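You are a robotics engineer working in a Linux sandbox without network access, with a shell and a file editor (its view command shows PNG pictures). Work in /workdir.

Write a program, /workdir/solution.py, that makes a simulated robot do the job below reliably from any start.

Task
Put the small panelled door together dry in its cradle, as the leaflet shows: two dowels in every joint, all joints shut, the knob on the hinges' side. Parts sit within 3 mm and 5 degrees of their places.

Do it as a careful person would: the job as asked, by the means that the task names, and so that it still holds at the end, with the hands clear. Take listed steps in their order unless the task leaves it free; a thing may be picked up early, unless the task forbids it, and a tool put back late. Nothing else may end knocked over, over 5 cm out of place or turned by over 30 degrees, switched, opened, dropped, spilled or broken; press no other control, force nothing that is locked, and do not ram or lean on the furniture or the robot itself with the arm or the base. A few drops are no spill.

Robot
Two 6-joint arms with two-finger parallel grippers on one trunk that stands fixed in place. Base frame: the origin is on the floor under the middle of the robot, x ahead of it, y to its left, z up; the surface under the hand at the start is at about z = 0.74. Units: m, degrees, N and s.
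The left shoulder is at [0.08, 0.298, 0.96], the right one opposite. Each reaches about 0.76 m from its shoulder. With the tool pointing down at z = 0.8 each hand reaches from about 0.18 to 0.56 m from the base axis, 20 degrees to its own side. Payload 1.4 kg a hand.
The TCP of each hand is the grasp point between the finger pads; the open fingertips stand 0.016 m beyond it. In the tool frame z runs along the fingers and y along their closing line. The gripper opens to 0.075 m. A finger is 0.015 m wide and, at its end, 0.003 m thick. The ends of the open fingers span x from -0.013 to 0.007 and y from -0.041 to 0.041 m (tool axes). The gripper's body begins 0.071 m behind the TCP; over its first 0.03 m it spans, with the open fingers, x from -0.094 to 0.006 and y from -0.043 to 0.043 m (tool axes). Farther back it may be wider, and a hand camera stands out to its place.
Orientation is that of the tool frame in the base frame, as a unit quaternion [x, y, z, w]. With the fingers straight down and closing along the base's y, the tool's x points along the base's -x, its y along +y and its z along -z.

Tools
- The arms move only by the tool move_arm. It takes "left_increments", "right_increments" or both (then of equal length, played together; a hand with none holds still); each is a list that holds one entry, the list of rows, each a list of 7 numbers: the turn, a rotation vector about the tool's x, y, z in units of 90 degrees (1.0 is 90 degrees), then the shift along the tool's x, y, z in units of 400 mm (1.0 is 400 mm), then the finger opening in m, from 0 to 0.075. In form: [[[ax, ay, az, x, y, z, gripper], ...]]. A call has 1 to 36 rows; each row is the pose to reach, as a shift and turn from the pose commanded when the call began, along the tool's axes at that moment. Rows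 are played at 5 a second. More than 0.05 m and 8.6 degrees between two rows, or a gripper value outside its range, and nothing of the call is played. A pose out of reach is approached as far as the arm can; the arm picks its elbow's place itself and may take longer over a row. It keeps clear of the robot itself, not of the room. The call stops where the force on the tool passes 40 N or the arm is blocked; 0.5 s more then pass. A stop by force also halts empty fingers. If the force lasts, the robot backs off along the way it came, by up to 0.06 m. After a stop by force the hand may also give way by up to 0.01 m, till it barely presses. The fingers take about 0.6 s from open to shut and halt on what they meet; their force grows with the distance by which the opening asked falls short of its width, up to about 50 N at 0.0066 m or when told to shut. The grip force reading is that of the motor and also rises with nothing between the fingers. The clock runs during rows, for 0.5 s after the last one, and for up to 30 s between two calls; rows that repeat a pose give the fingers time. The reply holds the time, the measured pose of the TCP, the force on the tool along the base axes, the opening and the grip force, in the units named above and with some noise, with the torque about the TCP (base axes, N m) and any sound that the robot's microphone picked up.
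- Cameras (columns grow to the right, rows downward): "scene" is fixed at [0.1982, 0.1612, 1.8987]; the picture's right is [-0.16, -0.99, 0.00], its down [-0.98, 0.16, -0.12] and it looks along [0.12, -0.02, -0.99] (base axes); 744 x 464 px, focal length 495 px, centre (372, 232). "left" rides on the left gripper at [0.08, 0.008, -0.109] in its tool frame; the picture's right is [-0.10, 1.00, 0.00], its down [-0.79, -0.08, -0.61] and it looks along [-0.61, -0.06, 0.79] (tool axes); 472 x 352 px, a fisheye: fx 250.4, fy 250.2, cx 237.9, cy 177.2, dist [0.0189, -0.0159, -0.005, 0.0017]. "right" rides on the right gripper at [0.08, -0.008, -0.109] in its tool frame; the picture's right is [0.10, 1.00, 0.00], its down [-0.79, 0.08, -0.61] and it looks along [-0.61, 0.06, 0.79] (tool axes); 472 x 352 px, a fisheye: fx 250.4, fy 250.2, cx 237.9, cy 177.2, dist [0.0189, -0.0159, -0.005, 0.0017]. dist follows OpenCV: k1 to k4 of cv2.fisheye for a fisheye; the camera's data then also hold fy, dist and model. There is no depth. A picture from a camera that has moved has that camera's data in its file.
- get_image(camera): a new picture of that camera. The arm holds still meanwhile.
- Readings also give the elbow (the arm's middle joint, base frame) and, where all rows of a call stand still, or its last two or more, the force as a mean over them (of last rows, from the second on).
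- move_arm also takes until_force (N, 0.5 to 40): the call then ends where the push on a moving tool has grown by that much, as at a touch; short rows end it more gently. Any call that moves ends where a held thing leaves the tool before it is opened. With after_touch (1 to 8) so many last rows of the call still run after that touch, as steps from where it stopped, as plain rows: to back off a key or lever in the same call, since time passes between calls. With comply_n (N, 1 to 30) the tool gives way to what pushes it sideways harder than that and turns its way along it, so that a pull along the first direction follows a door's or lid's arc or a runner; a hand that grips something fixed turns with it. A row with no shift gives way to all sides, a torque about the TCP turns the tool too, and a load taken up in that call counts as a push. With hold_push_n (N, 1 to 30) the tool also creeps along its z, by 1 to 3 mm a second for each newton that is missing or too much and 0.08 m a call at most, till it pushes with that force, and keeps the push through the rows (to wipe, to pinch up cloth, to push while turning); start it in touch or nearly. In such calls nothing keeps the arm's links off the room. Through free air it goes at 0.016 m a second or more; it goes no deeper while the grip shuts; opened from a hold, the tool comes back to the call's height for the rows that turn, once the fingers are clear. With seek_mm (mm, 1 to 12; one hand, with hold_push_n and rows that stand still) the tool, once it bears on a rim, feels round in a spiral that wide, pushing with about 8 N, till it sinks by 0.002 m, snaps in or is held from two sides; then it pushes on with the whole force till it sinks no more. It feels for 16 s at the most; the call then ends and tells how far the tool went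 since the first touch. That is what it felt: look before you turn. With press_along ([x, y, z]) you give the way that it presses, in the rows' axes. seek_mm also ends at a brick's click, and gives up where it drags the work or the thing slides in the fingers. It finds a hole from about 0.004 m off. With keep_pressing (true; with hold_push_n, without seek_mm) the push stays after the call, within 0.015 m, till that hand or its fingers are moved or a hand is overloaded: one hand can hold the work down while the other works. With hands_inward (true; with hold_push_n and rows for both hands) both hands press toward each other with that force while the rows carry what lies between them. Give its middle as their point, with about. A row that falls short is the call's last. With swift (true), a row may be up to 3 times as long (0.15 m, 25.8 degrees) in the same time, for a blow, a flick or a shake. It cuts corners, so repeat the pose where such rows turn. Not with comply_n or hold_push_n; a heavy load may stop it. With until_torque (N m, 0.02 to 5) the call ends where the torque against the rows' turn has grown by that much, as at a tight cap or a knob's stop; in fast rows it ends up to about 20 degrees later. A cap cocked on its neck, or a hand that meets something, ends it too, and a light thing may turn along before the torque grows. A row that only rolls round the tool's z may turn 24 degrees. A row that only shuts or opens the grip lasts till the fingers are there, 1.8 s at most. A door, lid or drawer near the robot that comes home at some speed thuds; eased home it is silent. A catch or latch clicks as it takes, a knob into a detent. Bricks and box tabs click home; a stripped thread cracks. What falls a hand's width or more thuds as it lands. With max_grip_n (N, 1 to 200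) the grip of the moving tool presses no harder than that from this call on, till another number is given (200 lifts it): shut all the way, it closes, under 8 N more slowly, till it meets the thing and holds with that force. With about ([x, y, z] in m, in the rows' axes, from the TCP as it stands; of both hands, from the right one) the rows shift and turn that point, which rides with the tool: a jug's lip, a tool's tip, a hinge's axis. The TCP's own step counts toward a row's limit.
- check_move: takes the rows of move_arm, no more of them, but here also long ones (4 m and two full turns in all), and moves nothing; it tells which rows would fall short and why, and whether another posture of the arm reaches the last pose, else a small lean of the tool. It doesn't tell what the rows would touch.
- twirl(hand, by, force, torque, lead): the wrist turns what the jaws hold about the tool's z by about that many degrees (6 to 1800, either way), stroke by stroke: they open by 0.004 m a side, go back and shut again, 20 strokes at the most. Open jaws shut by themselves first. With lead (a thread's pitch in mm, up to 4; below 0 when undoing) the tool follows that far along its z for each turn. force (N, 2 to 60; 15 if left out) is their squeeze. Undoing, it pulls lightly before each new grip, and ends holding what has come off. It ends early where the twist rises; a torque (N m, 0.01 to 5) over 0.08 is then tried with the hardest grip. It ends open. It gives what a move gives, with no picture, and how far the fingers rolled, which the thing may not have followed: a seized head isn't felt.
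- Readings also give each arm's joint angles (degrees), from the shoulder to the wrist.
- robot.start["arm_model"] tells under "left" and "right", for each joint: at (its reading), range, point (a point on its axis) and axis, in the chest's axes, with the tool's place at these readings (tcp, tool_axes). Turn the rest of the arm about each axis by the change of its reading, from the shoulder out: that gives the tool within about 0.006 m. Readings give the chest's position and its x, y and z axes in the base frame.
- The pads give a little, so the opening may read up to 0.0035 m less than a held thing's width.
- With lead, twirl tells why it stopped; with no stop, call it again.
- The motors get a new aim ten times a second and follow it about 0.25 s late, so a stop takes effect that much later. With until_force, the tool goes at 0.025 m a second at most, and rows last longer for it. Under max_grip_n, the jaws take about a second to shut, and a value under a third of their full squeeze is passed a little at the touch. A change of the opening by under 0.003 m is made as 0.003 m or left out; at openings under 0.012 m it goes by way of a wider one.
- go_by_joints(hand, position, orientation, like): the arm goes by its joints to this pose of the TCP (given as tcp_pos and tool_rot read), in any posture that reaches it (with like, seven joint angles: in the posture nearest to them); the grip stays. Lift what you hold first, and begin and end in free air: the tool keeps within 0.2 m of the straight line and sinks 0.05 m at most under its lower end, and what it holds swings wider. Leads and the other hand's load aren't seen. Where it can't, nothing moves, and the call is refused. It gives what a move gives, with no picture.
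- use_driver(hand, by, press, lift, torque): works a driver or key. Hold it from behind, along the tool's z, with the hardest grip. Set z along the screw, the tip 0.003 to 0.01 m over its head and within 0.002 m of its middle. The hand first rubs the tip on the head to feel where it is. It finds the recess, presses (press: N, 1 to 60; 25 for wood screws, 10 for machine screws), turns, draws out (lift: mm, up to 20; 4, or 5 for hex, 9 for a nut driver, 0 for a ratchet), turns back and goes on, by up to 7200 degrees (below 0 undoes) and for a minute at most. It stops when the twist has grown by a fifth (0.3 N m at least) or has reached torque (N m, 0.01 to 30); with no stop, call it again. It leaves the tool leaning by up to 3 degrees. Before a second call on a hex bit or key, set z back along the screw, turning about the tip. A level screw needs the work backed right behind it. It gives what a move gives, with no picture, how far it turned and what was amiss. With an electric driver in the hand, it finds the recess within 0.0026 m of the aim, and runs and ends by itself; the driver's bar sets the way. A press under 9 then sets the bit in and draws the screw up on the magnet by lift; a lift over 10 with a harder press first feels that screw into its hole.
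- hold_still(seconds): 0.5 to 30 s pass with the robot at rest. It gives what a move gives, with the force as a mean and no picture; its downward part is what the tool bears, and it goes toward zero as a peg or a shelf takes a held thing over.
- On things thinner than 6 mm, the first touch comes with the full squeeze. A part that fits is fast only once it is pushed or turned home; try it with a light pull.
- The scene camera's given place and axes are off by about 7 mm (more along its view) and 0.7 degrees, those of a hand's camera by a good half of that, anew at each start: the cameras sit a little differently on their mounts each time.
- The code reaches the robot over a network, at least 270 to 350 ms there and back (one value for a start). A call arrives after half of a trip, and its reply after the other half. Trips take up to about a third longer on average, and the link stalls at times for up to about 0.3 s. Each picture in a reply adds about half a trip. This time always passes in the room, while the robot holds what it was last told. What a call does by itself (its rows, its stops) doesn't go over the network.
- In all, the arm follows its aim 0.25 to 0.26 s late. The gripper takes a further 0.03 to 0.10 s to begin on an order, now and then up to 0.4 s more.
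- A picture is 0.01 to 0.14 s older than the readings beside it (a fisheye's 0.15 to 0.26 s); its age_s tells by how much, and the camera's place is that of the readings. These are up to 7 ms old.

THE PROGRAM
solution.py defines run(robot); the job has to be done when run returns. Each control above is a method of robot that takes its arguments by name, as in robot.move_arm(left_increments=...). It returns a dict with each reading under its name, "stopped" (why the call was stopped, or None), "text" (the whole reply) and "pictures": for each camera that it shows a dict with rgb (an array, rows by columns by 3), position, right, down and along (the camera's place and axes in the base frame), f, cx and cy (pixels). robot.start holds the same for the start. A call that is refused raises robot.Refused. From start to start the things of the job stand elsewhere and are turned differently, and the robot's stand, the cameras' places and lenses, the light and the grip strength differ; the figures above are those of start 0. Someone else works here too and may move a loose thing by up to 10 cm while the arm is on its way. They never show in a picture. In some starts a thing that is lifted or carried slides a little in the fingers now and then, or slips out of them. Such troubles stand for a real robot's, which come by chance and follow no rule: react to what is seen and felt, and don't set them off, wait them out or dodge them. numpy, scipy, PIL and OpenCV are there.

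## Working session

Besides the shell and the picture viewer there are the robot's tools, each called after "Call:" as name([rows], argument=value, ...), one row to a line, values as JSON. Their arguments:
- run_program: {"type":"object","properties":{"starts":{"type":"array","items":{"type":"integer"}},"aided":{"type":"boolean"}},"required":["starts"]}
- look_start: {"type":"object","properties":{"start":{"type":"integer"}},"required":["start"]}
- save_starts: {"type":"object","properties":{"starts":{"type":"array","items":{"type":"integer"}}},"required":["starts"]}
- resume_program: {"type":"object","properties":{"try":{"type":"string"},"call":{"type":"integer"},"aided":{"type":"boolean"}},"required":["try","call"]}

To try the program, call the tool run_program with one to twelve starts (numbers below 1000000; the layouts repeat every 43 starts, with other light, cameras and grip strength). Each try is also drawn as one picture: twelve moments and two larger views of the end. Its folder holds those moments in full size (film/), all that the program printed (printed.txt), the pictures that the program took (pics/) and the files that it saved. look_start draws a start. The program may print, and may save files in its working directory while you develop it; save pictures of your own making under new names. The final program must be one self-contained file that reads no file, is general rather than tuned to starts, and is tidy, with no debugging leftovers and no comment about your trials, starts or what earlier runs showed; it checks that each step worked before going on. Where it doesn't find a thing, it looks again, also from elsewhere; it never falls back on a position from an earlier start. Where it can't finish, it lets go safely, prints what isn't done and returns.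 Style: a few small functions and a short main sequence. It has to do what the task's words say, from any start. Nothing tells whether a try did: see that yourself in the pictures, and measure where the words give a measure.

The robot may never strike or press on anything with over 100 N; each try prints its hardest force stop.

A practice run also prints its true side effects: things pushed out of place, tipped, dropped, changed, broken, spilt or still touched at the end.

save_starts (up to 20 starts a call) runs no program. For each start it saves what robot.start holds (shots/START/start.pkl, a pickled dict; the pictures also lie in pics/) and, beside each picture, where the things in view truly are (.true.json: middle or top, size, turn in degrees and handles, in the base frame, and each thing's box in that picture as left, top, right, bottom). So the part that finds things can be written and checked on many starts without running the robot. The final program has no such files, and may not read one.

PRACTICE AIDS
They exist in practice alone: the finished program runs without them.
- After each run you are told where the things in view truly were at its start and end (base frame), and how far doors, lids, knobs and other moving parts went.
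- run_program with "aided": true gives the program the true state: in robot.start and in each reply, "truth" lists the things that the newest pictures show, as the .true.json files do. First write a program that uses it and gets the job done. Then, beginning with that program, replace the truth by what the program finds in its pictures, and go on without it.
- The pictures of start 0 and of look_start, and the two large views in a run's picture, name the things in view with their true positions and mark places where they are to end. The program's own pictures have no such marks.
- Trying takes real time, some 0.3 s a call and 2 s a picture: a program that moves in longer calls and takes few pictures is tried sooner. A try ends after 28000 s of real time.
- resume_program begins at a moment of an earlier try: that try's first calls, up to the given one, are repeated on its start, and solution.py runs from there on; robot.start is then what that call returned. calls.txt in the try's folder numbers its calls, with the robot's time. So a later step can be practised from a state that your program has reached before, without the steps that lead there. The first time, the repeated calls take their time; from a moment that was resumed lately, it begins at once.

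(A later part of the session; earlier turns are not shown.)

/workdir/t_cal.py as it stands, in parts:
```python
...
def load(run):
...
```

```bash
cd /workdir; cat src/b_see.py
```

```text
# ---------------------------------------------------------------- pictures

class View:
    """A picture with its camera's pose T, and the gripper that shows in it."""

    def __init__(self, picture, T, gripper):
        self.rgb, self.T, self.gripper = np.asarray(picture['rgb']), T, gripper
        self.focal = np.array([picture['f'], picture['fy']])
        self.centre = np.array([picture['cx'], picture['cy']])
        self.fisheye, self.layers = picture['dist'], {}

    @property
    def eye(self):
        return self.T[:3, 3]

    def move(self, T):
        """Gives the camera another pose; its gripper goes with it."""
        self.gripper.T = T @ inv(self.T) @ self.gripper.T
        self.T = T

    @cached_property
    def tones(self):
        """Brightness and red minus blue, in linear light."""
        light = cv2.GaussianBlur((self.rgb.astype(np.float32) / 255 + 0.02) ** 2, (0, 0), 0.6)
        return np.dstack([light.mean(-1), 1.3 * (light[..., 0] - light[..., 2])])

    @cached_property
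    def warmth(self):
        """Near zero on the blue table, a third on grey things and over a half on wood."""
        colour = cv2.GaussianBlur(self.rgb.astype(np.float32), (0, 0), 0.7) + 6
        warmth = np.log(colour[..., 0] / colour[..., 2])
        return warmth - min(np.percentile(warmth, 8), -0.2)

    def strange_wood(self, known):
        """One where wood shows on the table that belongs to no known thing."""
        table = np.zeros(self.warmth.shape, np.uint8)
        cv2.fillPoly(table, [self.project(rectangle(-251, 411, -601, 598, 0, 20)[:, :3]).astype(np.int32)], 1)
        for thing in known:
            outline = cv2.convexHull(self.project(thing.points()).round().astype(np.int32))
            cv2.fillPoly(table, [outline], 0)
            cv2.polylines(table, [outline], True, 0, 3)
        return table * (self.warmth > 0.5)

    def slopes(self, leeway):
        """Eight pictures, one under the other: how surely an edge of each direction lies within so many pixels."""
        du, dv = np.gradient(self.tones, axis=(1, 0))
        slopes = np.dstack([length(du * np.cos(a) + dv * np.sin(a)) for a in np.arange(8) * np.pi / 8])
        steepest = slopes.max(-1, keepdims=True) + 1e-9
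        slopes = np.clip(8 * steepest / self.tones[..., :1] ** 0.75 - 0.4, 0, 1) * (slopes / steepest) ** 6
        slopes = cv2.dilate(slopes.astype(np.float32), np.ones((2 * leeway - 1,) * 2))
        slopes = cv2.GaussianBlur(slopes, (0, 0), leeway / 2)
        return np.vstack(np.moveaxis(1000 * slopes - 700 * slopes.mean(-1, keepdims=True), -1, 0)).astype(np.int16)

    def match(self, uv, run, leeway):
        """How well edges run by these pixels in these directions."""
        if leeway not in self.layers:
            self.layers[leeway] = self.slopes(leeway)
        layer = np.round(np.arctan2(run[..., 0], -run[..., 1]) / np.pi * 8) % 8
        return sample(self.layers[leeway], uv + layer[..., None] * (0, len(self.rgb))) * self.shows(uv) / 1000

    def project(self, points, T=None):
        T = self.T if T is None else T
        local = (points - T[..., None, :3, 3]) @ T[..., :3, :3]
        off_axis = np.maximum(np.hypot(local[..., 0], local[..., 1]), 1e-9)
        angle = np.minimum(np.arctan2(off_axis, local[..., 2]), 1.5)
        radius = angle * np.polyval([*self.fisheye[::-1], 1], angle ** 2)
        return local[..., :2] * (radius / off_axis)[..., None] * self.focal + self.centre

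    def shows(self, uv):
        inside = np.all((uv > 4) & (uv < np.array(self.rgb.shape[1::-1]) - 5), axis=-1)
        return inside & (length(uv - self.centre) < 255)

    def clear(self, points, things):
        """Which points the view shows, past these things and its own gripper."""
        clear = self.shows(self.project(points))
        solids = np.concatenate([self.gripper.shape.seen @ inv(self.gripper.T)] + [t.solids() for t in things])
        points = points[clear]
        points = points + (self.eye - points) * (2.5 * MM / length(self.eye - points))[:, None]
        clear[clear] = ~hidden(self.eye, points, solids, 0.8 * MM)
        return clear

    def open_edges(self, thing, others):
        """The thing's edge samples that this view can see."""
        edges = thing.edges(self.eye)
        if thing.kind == 'gripper':
            return edges
        return edges[self.clear(edges[:, :3], [t for t in others if t is not thing])]

    def find_edges(self, points, directions, reach):
        """Per edge sample: pixels that it moves across per metre, pixels to the edge found, and its strength."""
        uv = self.project(points)
        rates = np.stack([self.project(points + 1e-4 * axis) - uv for axis in np.eye(3)], -1) / 1e-4
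        along = (rates @ directions[..., None])[..., 0]
        along /= length(along)[:, None] + 1e-9
        across, steps = along[:, ::-1] * [1, -1], np.arange(-reach - 1, reach + 1.01, 0.5)
        strip = uv[:, None] + steps[:, None] * across[:, None]
        profile = sum(sample(self.tones, strip + k * along[:, None], cv2.INTER_CUBIC) for k in (-1, 0, 1)) / 3
        slope = 4 * length(profile[:, 2:] - profile[:, :-2]) / profile[..., 0].mean(1)[:, None].clip(1e-3) ** 0.75
        before, here, after, steps = slope[:, :-2], slope[:, 1:-1], slope[:, 2:], steps[2:-2]
        peaks = here * ((here >= before) & (here > after))
        best = np.arange(len(uv)), (np.minimum(peaks, 1 + 0.2 * peaks) * np.exp(-1.5 * (steps / reach) ** 2)).argmax(1)
        fine = (before - after)[best] / np.minimum((before - 2 * here + after)[best], -1e-6)
        return (across[:, None] @ rates)[:, 0], steps[best[1]] + 0.25 * fine.clip(-1, 1), peaks[best]


def sample(image, uv, how=cv2.INTER_LINEAR):
    if not uv.size:
        return np.zeros(uv.shape[:-1] + image.shape[2:])
    rows = np.resize(uv.astype(np.float32), (uv.size // 1024 + 1, 512, 2))
    found = cv2.remap(image, rows, None, how, borderMode=cv2.BORDER_REPLICATE)
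    return found.reshape(-1, *image.shape[2:])[:uv.size // 2].reshape(uv.shape[:-1] + image.shape[2:])


@dataclass
class Fit:
    move: np.ndarray
    information: np.ndarray
    support: float
    samples: int


def spread(*sigmas):
    """Standard deviations of a pose, from three in mm and three in degrees."""
    return np.maximum(np.array(sigmas, float), 1e-3) * ([MM] * 3 + [DEG] * 3)


def align(group, views, others, sigma, pivot=None, reaches=(4, 3, 2, 1.5)):
    """Finds how a group of things must move for its edges to fit the views: by about sigma, in the pivot's axes."""
    pivot = group[0].T if pivot is None else pivot
    seen = [(view, np.vstack([view.open_edges(thing, others) for thing in group])) for view in views]
    seen = [(view, edges) for view, edges in seen if len(edges)]
    x, move = np.zeros(6), np.eye(4)
    if not seen:
        return Fit(move, np.zeros((6, 6)), 0.0, 0)
    for reach in reaches:
        found = []
        for view, edges in seen:
            points = carry(move, edges[:, :3])
            rates, gap, strength = view.find_edges(points, edges[:, 3:] @ move[:3, :3].T, reach)
            turning = np.cross(points - carry(pivot, x[:3]), rates)
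            found.append(np.c_[rates @ pivot[:3, :3], turning @ pivot[:3, :3], gap, strength])
        found = np.vstack(found)
        J, gap, trust = found[:, :6], found[:, 6], np.clip(2 * found[:, 7] - 0.4, 0, 1)
        step = np.zeros(6)
        for width in (0.8, 0.5, 0.3, 0.25):
            weight = 4 * trust / (1 + ((gap - J @ step) / (width * reach)) ** 2) ** 2
            information = J.T @ (weight[:, None] * J)
            step = np.linalg.solve(information + np.diag(sigma ** -2.0), J.T @ (weight * gap) - x / sigma ** 2)
        x += step
        move = pivot @ twist(x) @ inv(pivot)
    return Fit(move, information, np.mean(trust * (abs(gap - J @ step) < 0.6)), len(gap))


def locate(view, landmarks, others, sigma, reaches=(4, 3, 2, 1.5)):
    """Corrects a view's pose by the edges of things whose places are known."""
    fit = align(landmarks, [view], others, sigma, view.T, reaches)
    view.move(inv(fit.move) @ view.T)
    return fit


CRADLE = [Thing('cradle', np.eye(4)), Thing('hinge stile', pose(p=(0, 0, 22.5 * MM)))]


def search(view, edges, doubt):
    """Gives a view the pose that lays edges best on the picture's, among random mixtures of the rows of doubt."""
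    run = view.project(edges[:, :3] + 1e-4 * edges[:, 3:]) - view.project(edges[:, :3])
    random, mixtures = np.random.default_rng(0), np.zeros((1, len(doubt)))
    for count, scale, leeway in ((9000, 1.3, 5), (3000, 0.35, 4), (2000, 0.2, 2), (1500, 0.1, 1)):
        mixtures = np.resize(mixtures, (count, len(doubt)))
        mixtures[30:] += scale * random.normal(size=mixtures[30:].shape)
        poses = view.T @ twists(mixtures @ doubt)
        uv = view.project(edges[:, :3], poses)
        score = view.match(uv, run, leeway).mean(1) - 0.003 * (mixtures ** 2).sum(1)
        order = np.argsort(-score)[:30]
        mixtures = mixtures[order]
    view.move(poses[order[0]])


def camera_pose(picture):
    axes = np.array([picture['right'], picture['down'], picture['along']]).T
    return pose(Rotation.from_matrix(axes).as_matrix(), picture['position'])
```

```bash
cd /workdir; cat src/c_hand.py src/d_survey.py
```

```text
# ---------------------------------------------------------------- a hand

# The model of an arm: foot (6), joint zeros (6), bending per N m (6), play (6), camera on its mount (6).
MODEL_GUESS = np.r_[0, 0, 0, 0, -0.8, 0, np.zeros(6), 0.05, 0.03, 0.06, 0.55, 0.55, 0.35, -0.12, 0, 0, 0, -0.03, 0, np.zeros(6)] * DEG
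MODEL_SPREAD = np.r_[spread(60, 90, 3, 0.3, 0.5, 2), np.array([0.01, 2, 2, 2, 3, 1.5]) * DEG,
                     np.array([0.001, 0.05, 0.08, 0.3, 0.3, 0.1, 0.05, 0.02, 0.02, 0.03, 0.06, 0.06]) * DEG,
                     spread(4, 4, 9, 0.5, 0.5, 0.5)]
BENCH_GUESS = pose(p=(0.47, 0.08, 0.74))
JOINT_SCATTER = np.array([0.06, 0.03, 0.04, 0.07, 0.12, 0.15]) * DEG
PLAY = 0.14 * DEG
STIFFNESS = np.array([80, 80, 80, 10, 10, 10])


class Hand:
    """An arm with its gripper and camera. Its readings are turned into true poses by a model fitted to pictures."""

    def __init__(self, robot, side):
        self.robot, self.side, self.sign = robot, side, 1 if side == 'left' else -1
        self.foot = pose(p=(0.06, 0.3 * self.sign, 0.96))
        self.stand, self.spread = inv(BENCH_GUESS) @ self.foot, MODEL_SPREAD
        self.mount = pose(rz(self.sign * 5.65 * DEG)) @ pose(ry(-37.75 * DEG) @ rz(90 * DEG), (0.0804, 0, -0.1094))
        self.model, self.trim, self.sightings, self.finger_fits = MODEL_GUESS, np.zeros(6), {}, []
        self.opening, self.lag, self.q = 0.075, np.zeros(6), None
        self.read(robot.start)
        self.aim = self.q

    def read(self, reply):
        R = Rotation.from_quat(reply[f'{self.side}_tool_rot']).as_matrix()
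        self.stands_at(pose(R, reply[f'{self.side}_tcp_pos']))
        self.reply, self.gap = reply, reply[f'{self.side}_opening']
        self.force = np.array(reply.get(f'{self.side}_mean force', reply[f'{self.side}_wrist_force']))

    def stands_at(self, reading):
        q = inverse(inv(self.foot) @ reading)
        if self.q is not None:
            self.lag = np.clip(self.lag + (q - self.q) / PLAY * (abs(q - self.q) > 0.1 * DEG), -1, 1)
        self.q = q

    @staticmethod
    def bend(model, torques, lag):
        """True joint angles less the read ones."""
        return model[6:12] + model[12:18] * torques + model[18:24] * lag

    @property
    def base(self):
        return self.stand @ twist(self.model[:6])

    @property
    def camera(self):
        return self.mount @ twist(self.model[24:])

    def tool_at(self, q):
        return self.base @ forward(q + self.bend(self.model, weight_torques(q), self.lag) + self.trim)

    @property
    def tool(self):
        return self.tool_at(self.q)

    def joints_for(self, T):
        """The readings at which the tool truly has this pose."""
        q = inverse(inv(self.base) @ T)
        return q - self.bend(self.model, weight_torques(q), self.lag) - self.trim

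    def gripper(self, T=None, opening=None):
        opening = self.gap if opening is None else opening
        return Thing('gripper', self.tool if T is None else T, round(opening / MM))

    def play_rows(self, joints, **options):
        """Moves through these joint angles, one row each."""
        for first in range(0, len(joints), 36):
            back = inv(forward(self.aim))
            rows = [untwist(back @ forward(q)) for q in joints[first:first + 36]]
            rows = [[*map(float, row[3:] / (90 * DEG)), *map(float, row[:3] / 0.4), self.opening] for row in rows]
            self.read(self.robot.move_arm(**{f'{self.side}_increments': [rows]}, **options))
            self.aim = joints[first:first + 36][-1]
            if self.reply['stopped']:
                self.aim = self.q
                raise Trouble(f"the {self.side} arm was stopped: {self.reply['stopped']}")

    def travel(self, waypoints, step=0.04, rest=1):
        """Moves by the joints through the waypoints, in rows of at most step that ease in and out."""
        path = [self.aim]
        for q in waypoints:
            path += list(np.linspace(path[-1], q, 5)[1:])
        poses = [forward(q) for q in path]
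        moves = np.array([offset(a, b) for a, b in zip(poses, poses[1:])])
        need = np.r_[0, np.cumsum(np.maximum(length(moves[:, :3]) / step, length(moves[:, 3:]) / (8 * DEG)) + 1e-6)]
        share = np.linspace(0, 1, int(1.3 * need[-1]) + 2)[1:]
        share -= 0.29 * np.sin(2 * np.pi * share) / (2 * np.pi)
        joints = np.array([np.interp(share * need[-1], need, column) for column in np.array(path).T]).T
        self.play_rows(list(joints) + [path[-1]] * rest)

    def overhead(self, goal, height):
        """Waypoints by the joints to the goal, lifted where the gripper would dip below a height."""
        path = []
        for q in np.linspace(self.aim, goal, 9)[1:-1]:
            T = self.tool_at(q)
            dip = height - self.gripper(T, 0.075).points()[:, 2].min()
            path.append(self.joints_for(shifted(T, dip * UP)) if dip > 0 else q)
        return path + [goal]

    def go_by_joints(self, q):
        T = self.foot @ forward(q)
        self.read(self.robot.go_by_joints(hand=self.side, position=T[:3, 3].tolist(),
                                          orientation=Rotation.from_matrix(T[:3, :3]).as_quat().tolist()))
        self.aim = q

    def parked(self):
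        return inverse(pose(pointing(self.sign * 60 * DEG, 0), (0.08, 0.19 * self.sign, 0.04)))

    def set_opening(self, opening, **options):
        self.opening = float(opening)
        self.play_rows([self.aim] * 2, **options)

    def picture(self):
        picture = self.robot.get_image(camera=self.side)['pictures'][self.side]
        self.stands_at(camera_pose(picture) @ inv(self.mount))
        view = View(picture, self.tool @ self.camera, self.gripper())
        view.q, view.torques, view.lag = self.q, weight_torques(self.q), self.lag
        return view

    def stands_beside(self, other):
        """Takes the bench's place over from the other arm."""
        self.stand = shifted(self.stand, other.model[:3] * (1, 1, 0))
        self.spread = np.r_[15 * MM, 15 * MM, MODEL_SPREAD[2:]]

    def predict(self, model, view):
        """The poses of tool and camera that a model tells for a view."""
        tool = self.stand @ twist(model[:6]) @ forward(view.q + self.bend(model, view.torques, view.lag))
        return tool, tool @ self.mount @ twist(model[24:])

    def expect(self, view):
        view.gripper.T, view.T = self.predict(self.model, view)

    def fit_fingers(self, view):
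        """Notes where the fingers show, which tells how the camera sits on its mount."""
        self.expect(view)
        fingers = Thing('gripper', view.gripper.T, view.gripper.opening)
        if not self.finger_fits:
            edges = fingers.shape.edges
            rim = 1.5 * MM * np.outer(np.sign(edges[:, 1] * edges[:, 0]), (0, 1, 0))
            outside, inside = (carry(fingers.T, edges[:, :3] + side * rim) for side in (1, -1))
            light = cv2.GaussianBlur(np.log(view.rgb.max(-1).astype(np.float32) + 10), (0, 0), 1)
            shifts = product(range(-12, 13, 2), range(-12, 13, 2), range(-27, 28, 3))
            poses = np.array([view.T @ pose(p=np.array(shift) * MM) for shift in shifts])
            lit = [sample(light, view.project(p, poses)).mean(1) for p in (outside, inside)]
            fingers.T = view.T @ inv(poses[np.argmax(lit[0] - lit[1])]) @ fingers.T
        fit = align([fingers], [view], [], spread(5, 5, 9, 0.4, 0.4, 0.4), view.T)
        if fit.support > 0.65:
            self.finger_fits.append((inv(fit.move @ fingers.T) @ view.T, np.linalg.cholesky(fit.information / 4 + np.eye(6)).T))

    def sight(self, view):
        """Looks for the cradle in a view, as widely as the model is in doubt, and keeps what shows for the model."""
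        self.expect(view)
        scatter = np.kron(np.eye(2), self.base[:3, :3]) @ jacobian(view.q)
        scatter[:3] += np.cross(scatter[3:].T, view.eye - view.gripper.at).T
        scatter = np.kron(np.eye(2), view.T[:3, :3].T) @ scatter * JOINT_SCATTER
        doubt = [100 * untwist(inv(view.T) @ self.predict(self.model + row / 100, view)[1]) for row in self.doubts]
        doubt = np.vstack([doubt, scatter.T])
        sigma = length(doubt.T)
        unsure = length(sigma[3:]) > 1 * DEG
        edges = np.vstack([view.open_edges(thing, CRADLE) for thing in CRADLE])
        if len(edges) < (250 if unsure else 30):
            return
        if unsure:
            search(view, edges[::1 + len(edges) // 300], np.linalg.cholesky(doubt.T @ doubt).T)
        reaches = (4, 3, 3, 2, 1.5)
        fit = locate(view, CRADLE, CRADLE, np.minimum(2 * sigma, spread(15, 15, 15, 3, 3, 3)), reaches)
        log('  sight', sigma / UNIT, round(fit.support, 2), fit.samples)  # DEV
        if fit.support < (0.72 if unsure else 0.6):
            return self.expect(view)
        scatter = 2 * np.linalg.inv(fit.information + np.eye(6)) + scatter @ scatter.T
        self.sightings[view] = view.T, np.linalg.inv(np.linalg.cholesky(scatter))

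    def refit(self):
        def misfit(model):
            parts = [weight @ untwist(inv(T) @ self.predict(model, view)[1]) for view, (T, weight) in self.sightings.items()]
            parts += [weight @ untwist(inv(T) @ self.mount @ twist(model[24:])) for T, weight in self.finger_fits]
            parts = [part / (1 + part @ part / 20) ** 0.25 for part in parts]
            return np.concatenate([*parts, (model - MODEL_GUESS) / self.spread])
        fit = least_squares(misfit, self.model, x_scale=MODEL_SPREAD, max_nfev=10)
        self.model, self.trim = fit.x, np.zeros(6)
        self.doubts = np.linalg.inv(np.linalg.cholesky(fit.jac.T @ fit.jac))

    def learn(self, view):
        """Fits the model anew, also to where the fingers and the cradle show in this view."""
        self.fit_fingers(view)
        self.refit()
        self.sight(view)
        self.refit()

    def review(self, views):
        """Goes over the views once more with the model as it now is."""
        for view in views:
            self.sight(view)
        self.refit()
        if len(self.sightings) < 3 or not self.finger_fits:
            raise Trouble(f'the {self.side} camera does not show the cradle well enough')
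        for view in views:
            self.sight(view)

# ---------------------------------------------------------------- the survey

# Where each hand looks from: a point on the bench, and the tool's yaw, pitch and roll in degrees.
LOOKOUTS = {
    'left': [((0, 0), (-25, -10, 0)), ((0, -60), (-90, -5, 0)), ((0, 30), (-85, -15, 25)), ((-90, 60), (-50, -15, -12)),
             ((0, 20), (70, -25, 0)), ((60, 200), (0, 5, 10)), ((150, 120), (-35, 20, 0)),
             ((-60, 300), (-70, -15, -10)), ((-100, 330), (10, -25, 0)), ((120, 430), (20, 20, 0)),
             ((100, 300), (85, -10, -30)), ((-80, 470), (75, 0, 0))],
    'right': [((0, -160), (20, -10, 0)), ((0, -60), (90, -5, 0)), ((20, -60), (85, -20, -25)),
              ((-90, -150), (45, -15, 12)), ((0, -330), (80, -20, -20)), ((150, -120), (35, 20, 0)),
              ((80, -280), (0, 5, -10)), ((-80, -380), (-15, -25, 0)), ((80, -480), (-25, 15, 0)),
              ((30, -330), (-80, -20, 20)), ((-100, -470), (-75, 0, 0))],
}


def lookout(hand, target, angles, height=0.18):
    """Joint angles that aim the camera at a point of the bench from high up, or as near to that as the arm gets."""
    R = pointing(*np.array(angles) * DEG)
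    sight = R @ (-0.5, 0, 0.866)
    eye = np.array([*target, 0]) * MM + sight * (height + 0.12) / sight[2]
    place = eye - R @ hand.mount[:3, 3]
    place[2] = max(place[2], height - (gripper_shape(75).points @ R[2]).min())
    outward = (place - hand.base[:3, 3]) * (1, 1, 0)
    for back in sorted(np.arange(-0.2, 0.4, 0.01), key=abs):
        q = hand.joints_for(pose(R, place - back * outward / length(outward)))
        if room(q) > 4 * DEG and length(forward(q)[:2, 3]) > 0.15:
            return q
    return None


def tour(hand):
    views = []
    for k, (target, angles) in enumerate(LOOKOUTS[hand.side]):
        q = lookout(hand, target, angles)
        if q is None:
            log('no lookout', k)  # DEV
            continue
        hand.opening = 0.075 if k in (0, 3, 7) else 0.02
        hand.travel(hand.overhead(q, 0.165), rest=2)
        views.append(hand.picture())
    hand.travel(hand.overhead(hand.parked(), 0.165))
    return views
```

```bash
cd /workdir; cat src/e_find.py; cat exp/dev.py; cat lib.py
```

```text
# ---------------------------------------------------------------- finding things

class Space:
    """The cells above the table through which the views don't see its blue, and that no known thing fills."""
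    CELL, CORNER, SIZE = 2.5 * MM, np.array([-252.5, -602.5, 5]) * MM, (230, 481, 24)

    def __init__(self, views, known):
        self.views, self.known, self.cells = views, [], np.indices(self.SIZE, np.int16).reshape(3, -1).T
        votes = np.zeros(len(self.cells), np.uint8)
        for view in views:
            votes += self.look_up(view, view.warmth < 0.15)
            self.cells, votes = self.cells[votes < 2], votes[votes < 2]
        for thing in known:
            self.add(thing)

    def look_up(self, view, mask):
        """What a mask over a view holds at each cell."""
        parts = (view.project(part * self.CELL + self.CORNER) for part in np.array_split(self.cells, 10))
        return np.concatenate([sample(mask.astype(np.uint8), uv, cv2.INTER_NEAREST) * view.shows(uv) for uv in parts])

    def add(self, thing):
        self.known.append(thing)
        self.cells = self.cells[distance(thing.solids(), self.cells * self.CELL + self.CORNER) > MM]

    def guesses(self, kind, rests, least):
        """Of poses with these rotations and heights, those that strange wood fills best and surrounds least."""
        shape, wood = SHAPES[kind], np.zeros(self.SIZE, np.float32)
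        votes = sum(self.look_up(view, view.strange_wood(self.known)) for view in self.views)
        wood[tuple(self.cells.T)] = 1 if kind == 'leaflet' else np.minimum(0.2 + votes / 10, 1)
        probes = np.random.default_rng(0).uniform(shape.points.min(0) - 0.01, shape.points.max(0) + 0.01, (20000, 3))
        depth = distance(shape.solids, probes)
        core, halo = probes[(depth < -2 * MM) & (depth > -0.01)], probes[(depth > 4 * MM) & (depth < 9 * MM)]
        rows, small = [], kind == 'dowel'
        for k, (R, z) in enumerate(rests):
            cells = self.cells[self.cells[:, 2] == round(((z if small else 0.012) - self.CORNER[2]) / self.CELL)]
            cells = (cells if small else cells[~(cells[:, :2] % 2).any(1)]) * (1, 1, 0)
            shares = []
            for points in (core, halo):
                points = points @ R.T + (z - self.CORNER[2]) * UP
                points = points[(points[:, 2] > -2 * MM) & (points[:, 2] < (0.055 if small else 0.018))][:40]
                index = cells[:, None] + np.round(points / self.CELL).astype(int)
                shares.append(wood.flat[np.ravel_multi_index(np.moveaxis(index, -1, 0), self.SIZE, 'clip')].mean(1))
            places = cells * self.CELL + (*self.CORNER[:2], z)
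            rows.append(np.c_[shares[0] - 0.6 * shares[1], np.full(len(cells), k), places])
        rows = np.vstack(rows)
        rows = rows[np.argsort(-rows[:, 0])[:np.sum(rows[:, 0] > least)]]
        poses = np.array([pose(R) for R, _ in rests])[rows[:, 1].astype(int)]
        poses[:, :3, 3] = rows[:, 2:]
        best = np.flatnonzero(self.borne(poses))[:9000] if small else slice(2000)
        return poses[best][np.argsort(-least * rows[best, 0] - self.rate(kind, poses[best], 1 if small else 3))]

    def borne(self, poses):
        """Which of these dowels don't stand upright in the air or in a solid thing."""
        feet, borne = poses[:, :3, 3] - 20 * MM * UP, abs(poses[:, 2, 2]) < np.cos(7 * DEG)
        for thing in self.known:
            gap = distance(thing.solids(), feet + 2.5 * MM * UP)
            borne |= (distance(thing.solids(), feet - 2.5 * MM * UP) < 0) & ((gap > 0) | (thing.kind == 'rack'))
        return borne | (feet[:, 2] < 2.5 * MM)

    def rate(self, kind, poses, leeway):
        """How well the upper edges of a shape match the views at each of many poses."""
        edges, small = SHAPES[kind].edges[SHAPES[kind].edges[:, 2] > -12 * MM], kind == 'dowel'
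        edges = edges[::1 + len(edges) // 50]
        total, count = 0, 2
        for view in self.views:
            turned = facing(kind, poses, view.eye)
            uv = view.project(carry(turned, edges[:, :3]))
            run = view.project(carry(turned, edges[:, :3] + 1e-4 * edges[:, 3:])) - uv
            match, weight = view.match(uv, run, leeway).mean(1), view.shows(uv).mean(1)
            if small:
                tops = carry(turned, [(0, 0, 17 * MM)])[:, 0]
                weight = view.clear(tops, self.known) * np.minimum(1, (0.3 / length(view.eye - tops)) ** 2)
                match *= weight * (sample(view.warmth, view.project(tops)) > 0.6)
            total, count = total + match, count + weight
        return total / count

    def best_fit(self, kind, T):
        """A thing fitted to the views from this pose and from the likeliest ones near it, with its support."""
        freedom = spread(3, 3, 3, 8, 8, 8) if kind == 'dowel' else spread(5, 5, 0, 0, 0, 8 if kind == 'rail' else 2)
        best, random = (0, Thing(kind, T)), np.random.default_rng(0)
        for _ in range(4):
            thing = Thing(kind, T)
            for reaches in ((4, 3, 3), (3, 2, 1.5)):
                fit = refine(thing, self.views, self.known, freedom, reaches)
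            best = max(best, (fit.support * (fit.samples > 80), thing), key=lambda pair: pair[0])
            if not 0.25 < best[0] < 0.68 or not self.plausible(best[1]):
                break
            centre = pose(p=best[1].at)
            near = centre @ twists(0.7 * freedom * random.normal(size=(400, 6))) @ inv(centre) @ best[1].T
            T = near[np.argmax(self.rate(kind, near, 1))]
        return best

    def find(self, kind, rests, total, wood=0.3, support=0.45):
        """Looks for things of a kind until so many are known; returns the new ones."""
        found, missing = [], total - sum(thing.kind.endswith(kind) for thing in self.known)
        poses = self.guesses(kind, rests, wood) if missing > 0 else []
        for _ in range(missing + 6):
            if len(found) == missing or not len(poses):
                break
            score, thing = self.best_fit(kind, poses[0])
            good = score > support and self.plausible(thing)
            log('   ', kind, thing.at / MM, 'tilt %.0f' % (np.arccos(abs(thing.T[2, 2]).clip(0, 1)) / DEG), round(score, 2), 0, self.rate(kind, thing.T[None], 1)[0], good)  # DEV
            if good:
                found.append(thing)
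                self.add(thing)
                poses = poses[distance(thing.solids(), poses[:, :3, 3]) > 4.5 * MM]
            else:
                poses = poses[length(poses[:, :3, 3] - poses[0, :3, 3]) > 7 * MM]
        return found

    def plausible(self, thing):
        body = 0.8 * thing.points() + 0.2 * thing.at
        depth = min(np.percentile(distance(t.solids(), body), 50 if t.kind == 'rack' else 10) for t in self.known)
        return depth > 0 and (thing.kind != 'dowel' or self.borne(thing.T[None]) & (self.rate('dowel', thing.T[None], 1) > 0.2))


def refine(thing, views, others, sigma, reaches=(4, 3, 2, 1.5)):
    """Moves a thing to where the views show it, by about sigma in the bench's axes."""
    fit = align([thing], views, others, sigma, pose(p=thing.at), reaches)
    thing.T = fit.move @ thing.T
    return fit


def resting(kind, yaws, R=np.eye(3)):
    """Rotations and heights of a shape that rests on the table."""
    return [(rz(yaw * DEG) @ R, -(SHAPES[kind].points @ R[2]).min()) for yaw in yaws]


HALF_TURN = pose(rz(np.pi))
UPRIGHT_DOWELS = [(np.eye(3), z * MM) for z in (20, 26, 30, 42)]
FALLEN_DOWELS = resting('dowel', range(0, 180, 15), ry(90 * DEG)) + [
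    (rz(yaw * DEG) @ ry(tilt * DEG), z * MM) for tilt, heights in ((70, (12, 20, 28)), (50, (15, 22, 30)), (25, (20, 28)))
    for z in heights for yaw in range(0, 360, 20)]
FALLEN_RAILS = resting('rail', range(0, 180, 6), ry(90 * DEG)) + resting('rail', range(0, 180, 6), rx(90 * DEG))


def groove_shade(rail, side, views, others):
    """How much darker than beside it a rail is where it may have a groove."""
    spots = np.array([(0, side * 22, z) for z in (-55, 55)] + [(0, side * 25, z) for z in (-20, 10, 40)]) * MM
    normals = np.array([-UP, UP] + [(0, side, 0)] * 3) @ rail.T[:3, :3].T
    rows = [carry(rail.T, spots + (x * MM, 0, 0)) for x in (-7.5, 0, 7.5)]
    shade, count = 0, 1e-9
    for view in views:
        sight = view.eye - rows[1]
        weight = (normals * sight).sum(1).clip(0) ** 2 / length(sight) ** 6
        weight *= np.all([view.clear(row, [t for t in others if t is not rail]) for row in rows], axis=0)
        one, middle, other = (sample(view.tones, view.project(row))[:, 0] for row in rows)
        shade, count = shade + weight @ (1 - middle / np.minimum(one, other)).clip(-0.2), count + weight.sum()
    return shade / count


def tell_grooves(rail, views, others):
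    """Names a rail by its grooves; an end rail is turned so that its groove faces along its y."""
    shades = [groove_shade(rail, side, views, others) for side in (1, -1)]
    log('    grooves', np.array(shades))  # DEV
    rail.kind = 'middle rail' if min(shades) > 0.13 else 'end rail'
    if rail.kind == 'end rail' and shades[1] > shades[0]:
        rail.T = rail.T @ HALF_TURN


def take_stock(views, fixed):
    """The fixed things and all the loose ones that the views show."""
    space = Space(views, fixed)
    space.find('leaflet', resting('leaflet', range(-20, 21, 2)), 1)
    space.find('rack', resting('rack', range(0, 180, 3)), 1)
    for stile in space.find('knob stile', resting('knob stile', range(0, 360, 2)), 1):
        knobs = [carry(stile.T, [(side * 27 * MM, y * MM, 0) for y in (-5, 0, 5)]) for side in (-1, 1)]
        seen = [sum((sample(view.warmth, view.project(knob)) > 0.15) | ~view.clear(knob, []) for view in views) for knob in knobs]
        log('    knob', seen)  # DEV
        if seen[1].sum() > seen[0].sum():
            stile.T = stile.T @ HALF_TURN
    for stand, side in product(space.find('stand', resting('stand', range(0, 180, 3)), 1), (-1, 1)):
        panel = Thing('panel', stand.T @ pose(p=(0, side * 60 * MM, 52 * MM)))
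        if refine(panel, views, space.known, spread(2, 2, 0.3, 1, 1, 1)).support > 0.35:
            space.add(panel)
    for rail in space.find('rail', resting('rail', range(0, 180, 10)), 3) + space.find('rail', FALLEN_RAILS, 3):
        tell_grooves(rail, views, space.known)
    for rests, wood, support in ((UPRIGHT_DOWELS, 0.05, 0.55), (FALLEN_DOWELS, 0.45, 0.33), (UPRIGHT_DOWELS, 0.3, 0.55)):
        for dowel in space.find('dowel', rests, 12, wood, support):
            dowel.T = pose(p=dowel.at) if abs(dowel.T[2, 2]) > np.cos(7 * DEG) else dowel.T
    return space.known


# ---------------------------------------------------------------- development harness
import pickle, time, sys, traceback
LOG = open('log.txt', 'w')
def log(*a):
    print(*a, file=LOG, flush=True)
UNIT = np.array([MM] * 3 + [DEG] * 3)
np.set_printoptions(precision=2, suppress=True, linewidth=200)

class Recorder:
    def __init__(self, robot):
        self.robot, self.calls = robot, []
        self.start, self.Refused = robot.start, robot.Refused
    def __getattr__(self, name):
        def call(**kw):
            reply = getattr(self.robot, name)(**kw)
            self.calls.append((name, kw, reply))
            return reply
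        return call

def restore(robot, path):
    S = pickle.load(open(path, 'rb'))
    hands = []
    for d in S['hands']:
        h = Hand.__new__(Hand); h.__dict__.update(d); h.robot = robot; hands.append(h)
    return S, hands

def line_to(h, T, step=0.004, rest=1, **opt):
    A = h.tool_at(h.aim)
    d = offset(A, T)
    n = int(max(length(d[:3]) / step, length(d[3:]) / (2 * DEG))) + 1
    qs = [h.joints_for(pose(twist(d * k / n)[:3, :3] @ A[:3, :3], A[:3, 3] + d[:3] * k / n)) for k in range(1, n + 1)]
    h.play_rows(qs + [qs[-1]] * rest, **opt)

def nudge(h, d, n=1, rest=1, **opt):
    line_to(h, shifted(h.tool_at(h.aim), np.array(d, float)), step=length(d) / n + 1e-9, rest=rest, **opt)

def settle(h, T, tol=0.4 * MM, tries=6):
    for k in range(tries):
        e = offset(h.tool, T)
        log('  settle', e / UNIT)
        if length(e[:3]) < tol:
            break
        h.play_rows([h.aim + 0.8 * (h.joints_for(T) - h.q)] * 2)

def show(h, what=''):
    log(what, 'tool', offset(pose(pointing(0, 25 * DEG)), h.tool) / UNIT, 'aim-tool', (h.tool_at(h.aim) - h.tool)[:3, 3] / MM, 'F', h.force, 'gap %.1f' % (h.gap / MM),
        h.reply[h.side + '_grasp_force'], h.reply['stopped'])

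def save_state(hands, **more):
    pickle.dump(dict(hands=[{k: v for k, v in h.__dict__.items() if k not in ('robot', 'reply')} for h in hands], **more), open('state.pkl', 'wb'))
def view_dict(v):
    return dict(rgb=v.rgb, T=v.T, focal=v.focal, centre=v.centre, fisheye=v.fisheye, gripper=v.gripper and (v.gripper.T, v.gripper.opening))

STIFF = np.array([80, 80, 80, 10, 10, 10.])
def lean(h, q, point, force):
    """joint offsets that push with this force at this point (bench frame)"""
    R = h.base[:3, :3]
    T = h.tool_at(q)
    return jacobian(q).T @ np.r_[R.T @ force, R.T @ np.cross(point - T[:3, 3], force)] / STIFF
def ramp(h, q, n=2, rest=3, **opt):
    d = offset(forward(h.aim), forward(q))
    n = max(n, int(length(d[:3]) / 0.02) + 1, int(length(d[3:]) / (4 * DEG)) + 1)
    h.play_rows(list(np.linspace(h.aim, q, n + 1)[1:]) + [q] * rest, **opt)
import glob,pickle,json,sys,time
for f in sorted(glob.glob('/workdir/src/[a-w]_*.py')): exec(compile(open(f).read(),f,'exec'))
np.set_printoptions(precision=2,suppress=True,linewidth=180)
def save(name,ims,cols=2,s=1.0):
    ims=[cv2.resize(i,None,fx=s,fy=s,interpolation=cv2.INTER_CUBIC if s>=1 else cv2.INTER_AREA) for i in ims]
    H=max(i.shape[0] for i in ims); W=max(i.shape[1] for i in ims)
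    ims=[cv2.copyMakeBorder(i,0,H-i.shape[0],0,W-i.shape[1],0) for i in ims]
    while len(ims)%cols: ims.append(ims[0]*0)
    cv2.imwrite('/workdir/v/'+name+'.png',np.vstack([np.hstack(ims[i:i+cols]) for i in range(0,len(ims),cols)])[...,::-1])
def mkview(d):
    v=View.__new__(View); v.__dict__=dict(d,layers={}); v.gripper=d['gripper'] and Thing('gripper',*d['gripper']); return v
def overlay(v,things,s=2,col=(255,0,0),others=None):
    im=cv2.resize(v.rgb,None,fx=s,fy=s,interpolation=cv2.INTER_CUBIC)
    for t in things:
        e=v.open_edges(t,[o for o in (others or things) if o.kind!='gripper'])
        for u in v.project(carry(t.T,e[:,:3])): cv2.circle(im,tuple((((u+.5)*s-.5)*16).astype(int)),10,col,-1,shift=4)
    return im
UNIT=np.array([MM]*3+[DEG]*3)
def log(*a): print(*a)
def cut(v,point,r=60,s=3,things=(),others=None):
    u=v.project(np.array([point]))[0]
    if not v.shows(u): return None
    M=np.array([[s,0,(r-u[0])*s],[0,s,(r-u[1])*s]],float)
    im=cv2.warpAffine(v.rgb,M,(2*r*s,2*r*s),flags=cv2.INTER_CUBIC)
    for t in things:
        for p in v.project(v.open_edges(t,[o for o in (others or things) if o.kind!='gripper'])[:,:3]): cv2.circle(im,tuple(((M@[*p,1])*16).astype(int)),10,(0,255,0),-1,shift=4)
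    return im
def truth(st):
    return json.load(open(f'/workdir/shots/{st}/pics/000_scene.true.json'))['things']
def views_of(st):
    return [mkview(d) for d in pickle.load(open(f'/workdir/runs/019_start{st}/cal.pkl','rb'))['views']]
```

```bash
cd /workdir; cat exp/collect.py; for i in 3 4 6 8 9; do echo "--- e$i"; cat exp/e$i.py; done; cat t_cal.py; cat t4.py; cat t5.py
```

```text
def run(robot):
    robot = Recorder(robot)
    try:
        hands = [Hand(robot, side) for side in ('left', 'right')]
        for hand in hands:
            hand.go_by_joints(hand.parked())
        bench, scene = find_bench(robot.get_image(camera='scene')['pictures']['scene'])
        views = [scene]
        for hand in hands:
            hand.stand = inv(bench) @ hand.foot
            views += tour(hand)
            log(hand.side, hand.model / np.r_[UNIT, [DEG] * 18, UNIT])
        save_state(hands, views=[view_dict(v) for v in views], bench=bench)
    finally:
        pickle.dump((robot.start, robot.calls), open('raw.pkl', 'wb'))
--- e3

def run(robot):
    S, (L, R) = restore(robot, '/workdir/runs/009_start0/state.pkl')
    Rt = pointing(0, 25 * DEG)
    dowel = Thing('dowel', pose(p=(0.0987, -0.0264, 0.02)))
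    G = pose(Rt, dowel.at + 0.012 * UP - Rt @ (0, 0, 0.009))
    L.opening = 0.03
    L.travel(L.overhead(L.joints_for(shifted(G, 0.15 * UP)), 0.165))
    line_to(L, shifted(G, 0.03 * UP), step=0.02)
    settle(L, shifted(G, 0.03 * UP))
    v = L.picture(); show(L)
    f = align(dowel, [v], [BENCH], spread(4, 4, 0, 0, 0, 0), reaches=(8, 6, 4, 3, 2)); log('dowel', f.T[:3, 3] / MM, f.support)
    G = shifted(G, f.T[:3, 3] - dowel.at); dowel.T = f.T
    nudge(L, G[:3, 3] - L.tool[:3, 3], 10); settle(L, G)
    v = L.picture(); show(L)
    f = align(dowel, [v], [BENCH], spread(4, 4, 0, 0, 0, 0), reaches=(8, 6, 4, 3, 2)); log('dowel', f.T[:3, 3] / MM, f.support)
    L.set_opening(0); show(L, 'shut')
    v = L.picture()
    nudge(L, 0.06 * UP, 6); show(L, 'lifted')
    v = L.picture()
    P = shifted(G, np.array([0, 0.011, 0.02 + 0.045 + 0.008]) - dowel.at)
    line_to(L, P, step=0.01); settle(L, P); show(L, 'hover')
    v = L.picture()
    held = Thing('dowel', L.tool @ inv(G) @ dowel.T)
    fit = locate(v, [held], spread(2, 2, 2, .4, .4, .4)); log('locate', fit.support, untwist(fit.T) / UNIT)
    held.T = inv(fit.T) @ held.T
    f = align(held, [v], [], spread(2, 2, 2, 2, 2, 0), reaches=(8, 6, 4, 3, 2)); log('held', untwist(held.T) / UNIT, untwist(f.T) / UNIT, f.support, f.samples)
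    pickle.dump(dict(hands=[{k: v for k, v in h.__dict__.items() if k not in ('robot', 'reply')} for h in (L, R)], held=held.T, v=dict(rgb=v.rgb, T=v.T, focal=v.focal, centre=v.centre, fisheye=v.fisheye, gripper=v.gripper and (v.gripper.T, v.gripper.opening))), open('state.pkl', 'wb'))
--- e4

def run(robot):
    S, (L, R) = restore(robot, '/workdir/runs/012_start0/state.pkl')
    L.read(robot.hold_still(seconds=0.5)); show(L)
    for k in range(9):
        nudge(L, -0.002 * UP, 2, rest=3); show(L, k)
    v = L.picture()
    r = robot.move_arm(left_increments=[[[0, 0, 0, 0, 0, 0, 0.0]] * 5], hold_push_n=15, seek_mm=4, press_along=list(-L.tool[2, :3]))
    L.read(r); show(L, 'seek'); log(r['text'])
    v = L.picture()
    L.read(robot.hold_still(seconds=0.5)); show(L)
    L.set_opening(0.02); show(L, 'open')
    v = L.picture()
    nudge(L, 0.02 * UP, 5, rest=3); show(L, 'up')
    v = L.picture()
--- e6

def run(robot):
    S, (L, R) = restore(robot, '/workdir/runs/012_start0/state.pkl')
    L.read(robot.hold_still(seconds=0.5)); show(L)
    T0 = L.tool
    nudge(L, -0.02 * UP, 16, rest=3); show(L)
    L.picture()
    L.set_opening(0.02); show(L, 'open')
    L.picture()
    nudge(L, 0.045 * UP, 8, rest=3); show(L, 'up')
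    L.picture()
    L.set_opening(0.0); show(L, 'shut')
    Rt = pointing(0, 25 * DEG)
    P = pose(Rt, np.array([0.0005, 0.011, 0.088]) - Rt @ (0.003, 0, 0.016))
    line_to(L, P); settle(L, P, 0.6 * MM); L.picture()
    for f in (5, 10, 15, 20, 25, 30):
        r = robot.move_arm(left_increments=[[[0, 0, 0, 0, 0, 0, 0.0]] * 20], hold_push_n=f, press_along=list(-L.tool[2, :3]))
        L.read(r); show(L, 'push %d' % f); log('    ', r['left_mean force'], r['left_torque'])
        v = L.picture()
        fit = locate(v, [], spread(4, 4, 4, 1, 1, 1), (8, 6, 4, 3, 2, 1.5)); log('     locate', fit.support, offset(pose(Rt), v.gripper.T) / UNIT)
--- e8

def run(robot):
    S, (L, R) = restore(robot, '/workdir/runs/012_start0/state.pkl')
    L.read(robot.hold_still(seconds=0.5)); show(L)
    nudge(L, -0.016 * UP, 16, rest=3); show(L)
    T0 = L.tool
    T0[:3, :3] = pointing(0, 25 * DEG)
    try:
      for k, f in enumerate([2, 3, 4, 5, 6, 7, 8, 9, 10, 11, 12, 13, 14, 15, 16, 18, 20, 22, 24, 26, 28, 30]):
        goal = T0.copy(); goal[2, 3] = L.tool[2, 3] - 0.001
        q = L.joints_for(goal)
        ramp(L, q + lean(L, q, np.array([0, .011, .045]), -f * UP)); show(L, f)
        log('          ', L.reply['left_mean force'], L.reply['left_torque'])
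        if k % 3 == 0: 
            v = L.picture()
            fit = locate(v, [], spread(4, 4, 4, 1, 1, 1), (8, 6, 4, 3, 2, 1.5)); log('     locate', fit.support, offset(T0, v.gripper.T)[3:] / DEG, v.gripper.at / MM)
    except Trouble as e:
        log(e, L.reply['text'])
    L.picture()
--- e9

def turned(T, point, rv):
    return pose(p=point) @ twist(np.r_[0, 0, 0, rv]) @ pose(p=-np.array(point)) @ T

def run(robot):
    S, (L, R) = restore(robot, '/workdir/runs/012_start0/state.pkl')
    L.read(robot.hold_still(seconds=0.5)); show(L)
    nudge(L, -0.016 * UP, 16, rest=3); show(L)
    T0 = L.tool
    T0[:3, :3] = pointing(0, 25 * DEG)
    P = np.array([0, .011, .045])
    try:
      for k, f in enumerate([4, 4, 6, 6, 6, 8, 8, 8, 8, 10, 10, 10]):
        goal = T0.copy(); goal[2, 3] = L.tool[2, 3] - 0.001
        def cmd(a):
            q = L.joints_for(turned(goal, P, a * DEG * UP))
            return q + lean(L, q, P, -f * UP)
        ramp(L, cmd(0), rest=0)
        L.play_rows([cmd(a) for a in (3, 6, 3, 0, -3, -6, -3, 0, 0, 0)]); show(L, f)
        if L.tool[2, 3] < 0.065: break
      L.picture()
      for f in (4, 0, -2, -4, -6, -8, -10, -12, -14, -16, -18, -20, -22):
        goal = T0.copy(); goal[2, 3] = L.tool[2, 3]
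        q = L.joints_for(goal)
        ramp(L, q + lean(L, q, P, -f * UP)); show(L, f)
        if L.tool[2, 3] > 0.078: break
    except Trouble as e:
        log(e, L.reply['text'])
    L.picture()
from lib import *
import lib
def load(run):
    start,calls=pickle.load(open(f'runs/{run}/raw.pkl','rb'))
    class Rb: pass
    rb=Rb(); rb.start=start
    hands={s:Hand(rb,s) for s in ('left','right')}; views={'left':[],'right':[]}
    for name,kw,reply in calls:
        if name=='get_image':
            c=kw['camera']
            if c!='scene':
                rb.get_image=lambda camera: reply
                views[c].append(hands[c].picture())
        else:
            hands[kw.get('hand') or ('left' if 'left_increments' in kw else 'right')].read(reply)
    return hands,views
if __name__=='__main__':
  verbose=len(sys.argv)==2
  if not verbose: lib.log=lambda *a:None
  for run in sys.argv[1:]:
    hands,views=load(run); t=time.time()
    for s,h in hands.items():
        got=''
        if s=='right': h.stands_beside(hands['left'])
        for v in views[s]:
            h.learn(v); got+='x' if v in h.sightings else '.'
        h.review(views[s])
        r=np.array([untwist(inv(T)@h.predict(h.model,v)[1]) for v,(T,w) in h.sightings.items()])/UNIT
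        print(run,s,got,len(h.sightings),'foot',h.base[:3,3]/MM,'rms',np.sqrt((r**2).mean(0)),'%.0fs'%(time.time()-t))
    pickle.dump(dict(views=[dict(rgb=v.rgb,T=v.T,focal=v.focal,centre=v.centre,fisheye=v.fisheye,gripper=v.gripper and (v.gripper.T,v.gripper.opening)) for v in views['left']+views['right']],
        hands=[{k:v for k,v in h.__dict__.items() if k not in('robot','reply','sightings')} for h in hands.values()]),open(f'runs/{run}/cal.pkl','wb'))
from lib import *
import lib
out=[]
if len(sys.argv)>2: lib.log=lambda *a:out.append(a)
TIN=Thing('tin',pose(p=(.33,.495,.06)))
for st in sys.argv[1:]:
    V=views_of(st); t=time.time(); out.clear()
    K=take_stock(V,[*CRADLE,TIN])
    pickle.dump([(k.kind,k.T) for k in K],open(f'runs/019_start{st}/stock.pkl','wb'))
    T=truth(int(st)); ks=[k for k in K if k.kind=='knob stile'][0]; off=np.round((np.array(T[0]['centre'])-ks.at)/.005)*.005
    errs=[]
    for x in T:
        kind={'fluted dowel':'dowel','twin-grooved rail':'middle rail','plywood door panel':'panel'}.get(x['name'],x['name'])
        c=[k.at-(np.array(x['centre'])-off) for k in K if k.kind==kind]
        errs.append(min(c,key=length)/MM if c else np.ones(3)*99)
    errs=np.array(errs[1:]); errs[:,:2]-=np.median(errs[:,:2],0)
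    print(st,'%.0fs'%(time.time()-t),len(K)-3,'maxerr',abs(errs).max(0),'z',errs[6:,2].mean().round(2),'grooves',*[a[1] for a in out if 'grooves' in a[0]])
    print('   good',*['%.2f/%.2f'%(a[4],a[6]) for a in out if len(a)>5 and a[7] and (a[4]<.65 or a[1]=='dowel' and a[6]<.35)],' bad',*['%.2f/%.2f'%(a[4],a[6]) for a in out if len(a)>5 and not a[7]],*[a[1] for a in out if 'knob' in a[0]], ' odd',*[(k.at/MM,round(np.arccos(abs(k.T[2,2]))/DEG)) for k in K if k.kind=='dowel' and (abs(k.T[2,2])<.99 or abs(k.at[2]-.02)>.003)])
from lib import *
def stock(st): return [Thing(*k) for k in pickle.load(open(f'/workdir/runs/019_start{st}/stock.pkl','rb'))]
OFF={}
def offs(st):
    K=stock(st); T=truth(st); r=[np.array(x['centre']) for x in T if 'rail' in x['name']]; m=[k.at for k in K if 'rail' in k.kind]
    return np.mean(r,0)-np.mean(m,0)
if __name__=='__main__':
  ims=[]
  for st in (2,3,16,18,21,23,31,26,12):
    K=stock(st); off=offs(st); V=views_of(st); al={}
    for c in ('scene','left','right'):
        for x in json.load(open(f'shots/{st}/pics/000_{c}.true.json'))['things']:
            if 'dowel' in x['name']: al[tuple(x['centre'])]=x
    for c,x in al.items():
        p=np.array(c)-off; d=min(length(k.at-p) for k in K if k.kind=='dowel')
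        if d>.003:
            print(st,len(al),p/MM,x['yaw'],x['tilt'],'%.0f'%(d/MM))
            vs=sorted([v for v in V if v.clear(np.array([p+.01*UP]),K[:2]).all()],key=lambda v:length(v.eye-p))
            ims+=[cut(v,p,30,3) for v in vs[:2]]
  save('m',ims,8,1)
```

View /workdir/start0/pics/000_scene.png

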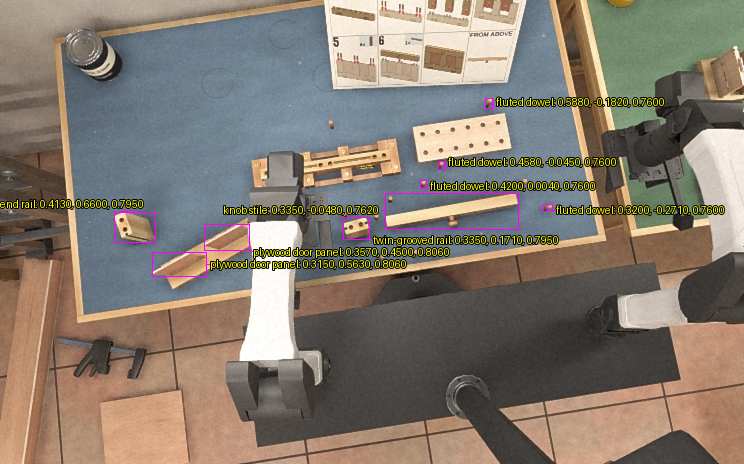

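```bash
cd /workdir; cat > t8.py <<'E'
from lib import *
s=pickle.load(open('shots/0/start.pkl','rb'))
for j in s['arm_model']['left']['joints'] if 'joints' in s['arm_model']['left'] else s['arm_model']['left'].items(): print(j)
B=pickle.load(open('benches.pkl','rb')); print(type(B), len(B)); 
for k in list(B)[:3]: print(k, B[k] if isinstance(B,dict) else '')
E
OMP_NUM_THREADS=1 python t8.py
```

```text
('at', [5.32, -0.78, 0.0, 107.27, 73.32, 90.47, 5.4])
('range', [[-148.0, 173.0], [-88.0, 118.0], [0.0, 0.0], [2.0, 175.0], [-88.0, 88.0], [2.0, 178.0], [-118.0, 118.0]])
('point', [[0.06, 0.3, -0.0409], [0.0799, 0.2981, 0.0], [0.0799, 0.2981, 0.0], [0.0763, 0.2985, 0.264], [0.3272, 0.2751, 0.252], [0.3668, 0.2714, 0.1781], [0.3276, 0.2754, 0.1427]])
('axis', [[0.0, 0.0, -1.0], [0.0927, 0.9957, 0.0], [0.0, 0.0, 0.0], [0.0927, 0.9957, 0.0], [0.0927, 0.9957, 0.0], [0.9957, -0.0927, 0.0032], [-0.0039, -0.0078, 1.0]])
('slides', [False, False, False, False, False, False, False])
('tcp', [0.2841, 0.2763, 0.0115])
('tool_axes', [[-1.0, -0.0014, -0.004], [-0.0014, 1.0, 0.0078], [0.0039, 0.0078, -1.0]])
<class 'dict'> 39
0 [[ 1.    0.01 -0.    0.51]
 [-0.01  1.   -0.    0.22]
 [ 0.   -0.    1.    0.74]
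 [ 0.    0.    0.    1.  ]]
1 [[ 1.   -0.01 -0.    0.5 ]
 [ 0.01  1.    0.    0.17]
 [ 0.    0.    1.    0.74]
 [ 0.    0.    0.    1.  ]]
2 [[ 1.   -0.   -0.    0.38]
 [-0.    1.   -0.    0.08]
 [-0.   -0.    1.    0.74]
 [ 0.    0.    0.    1.  ]]
```

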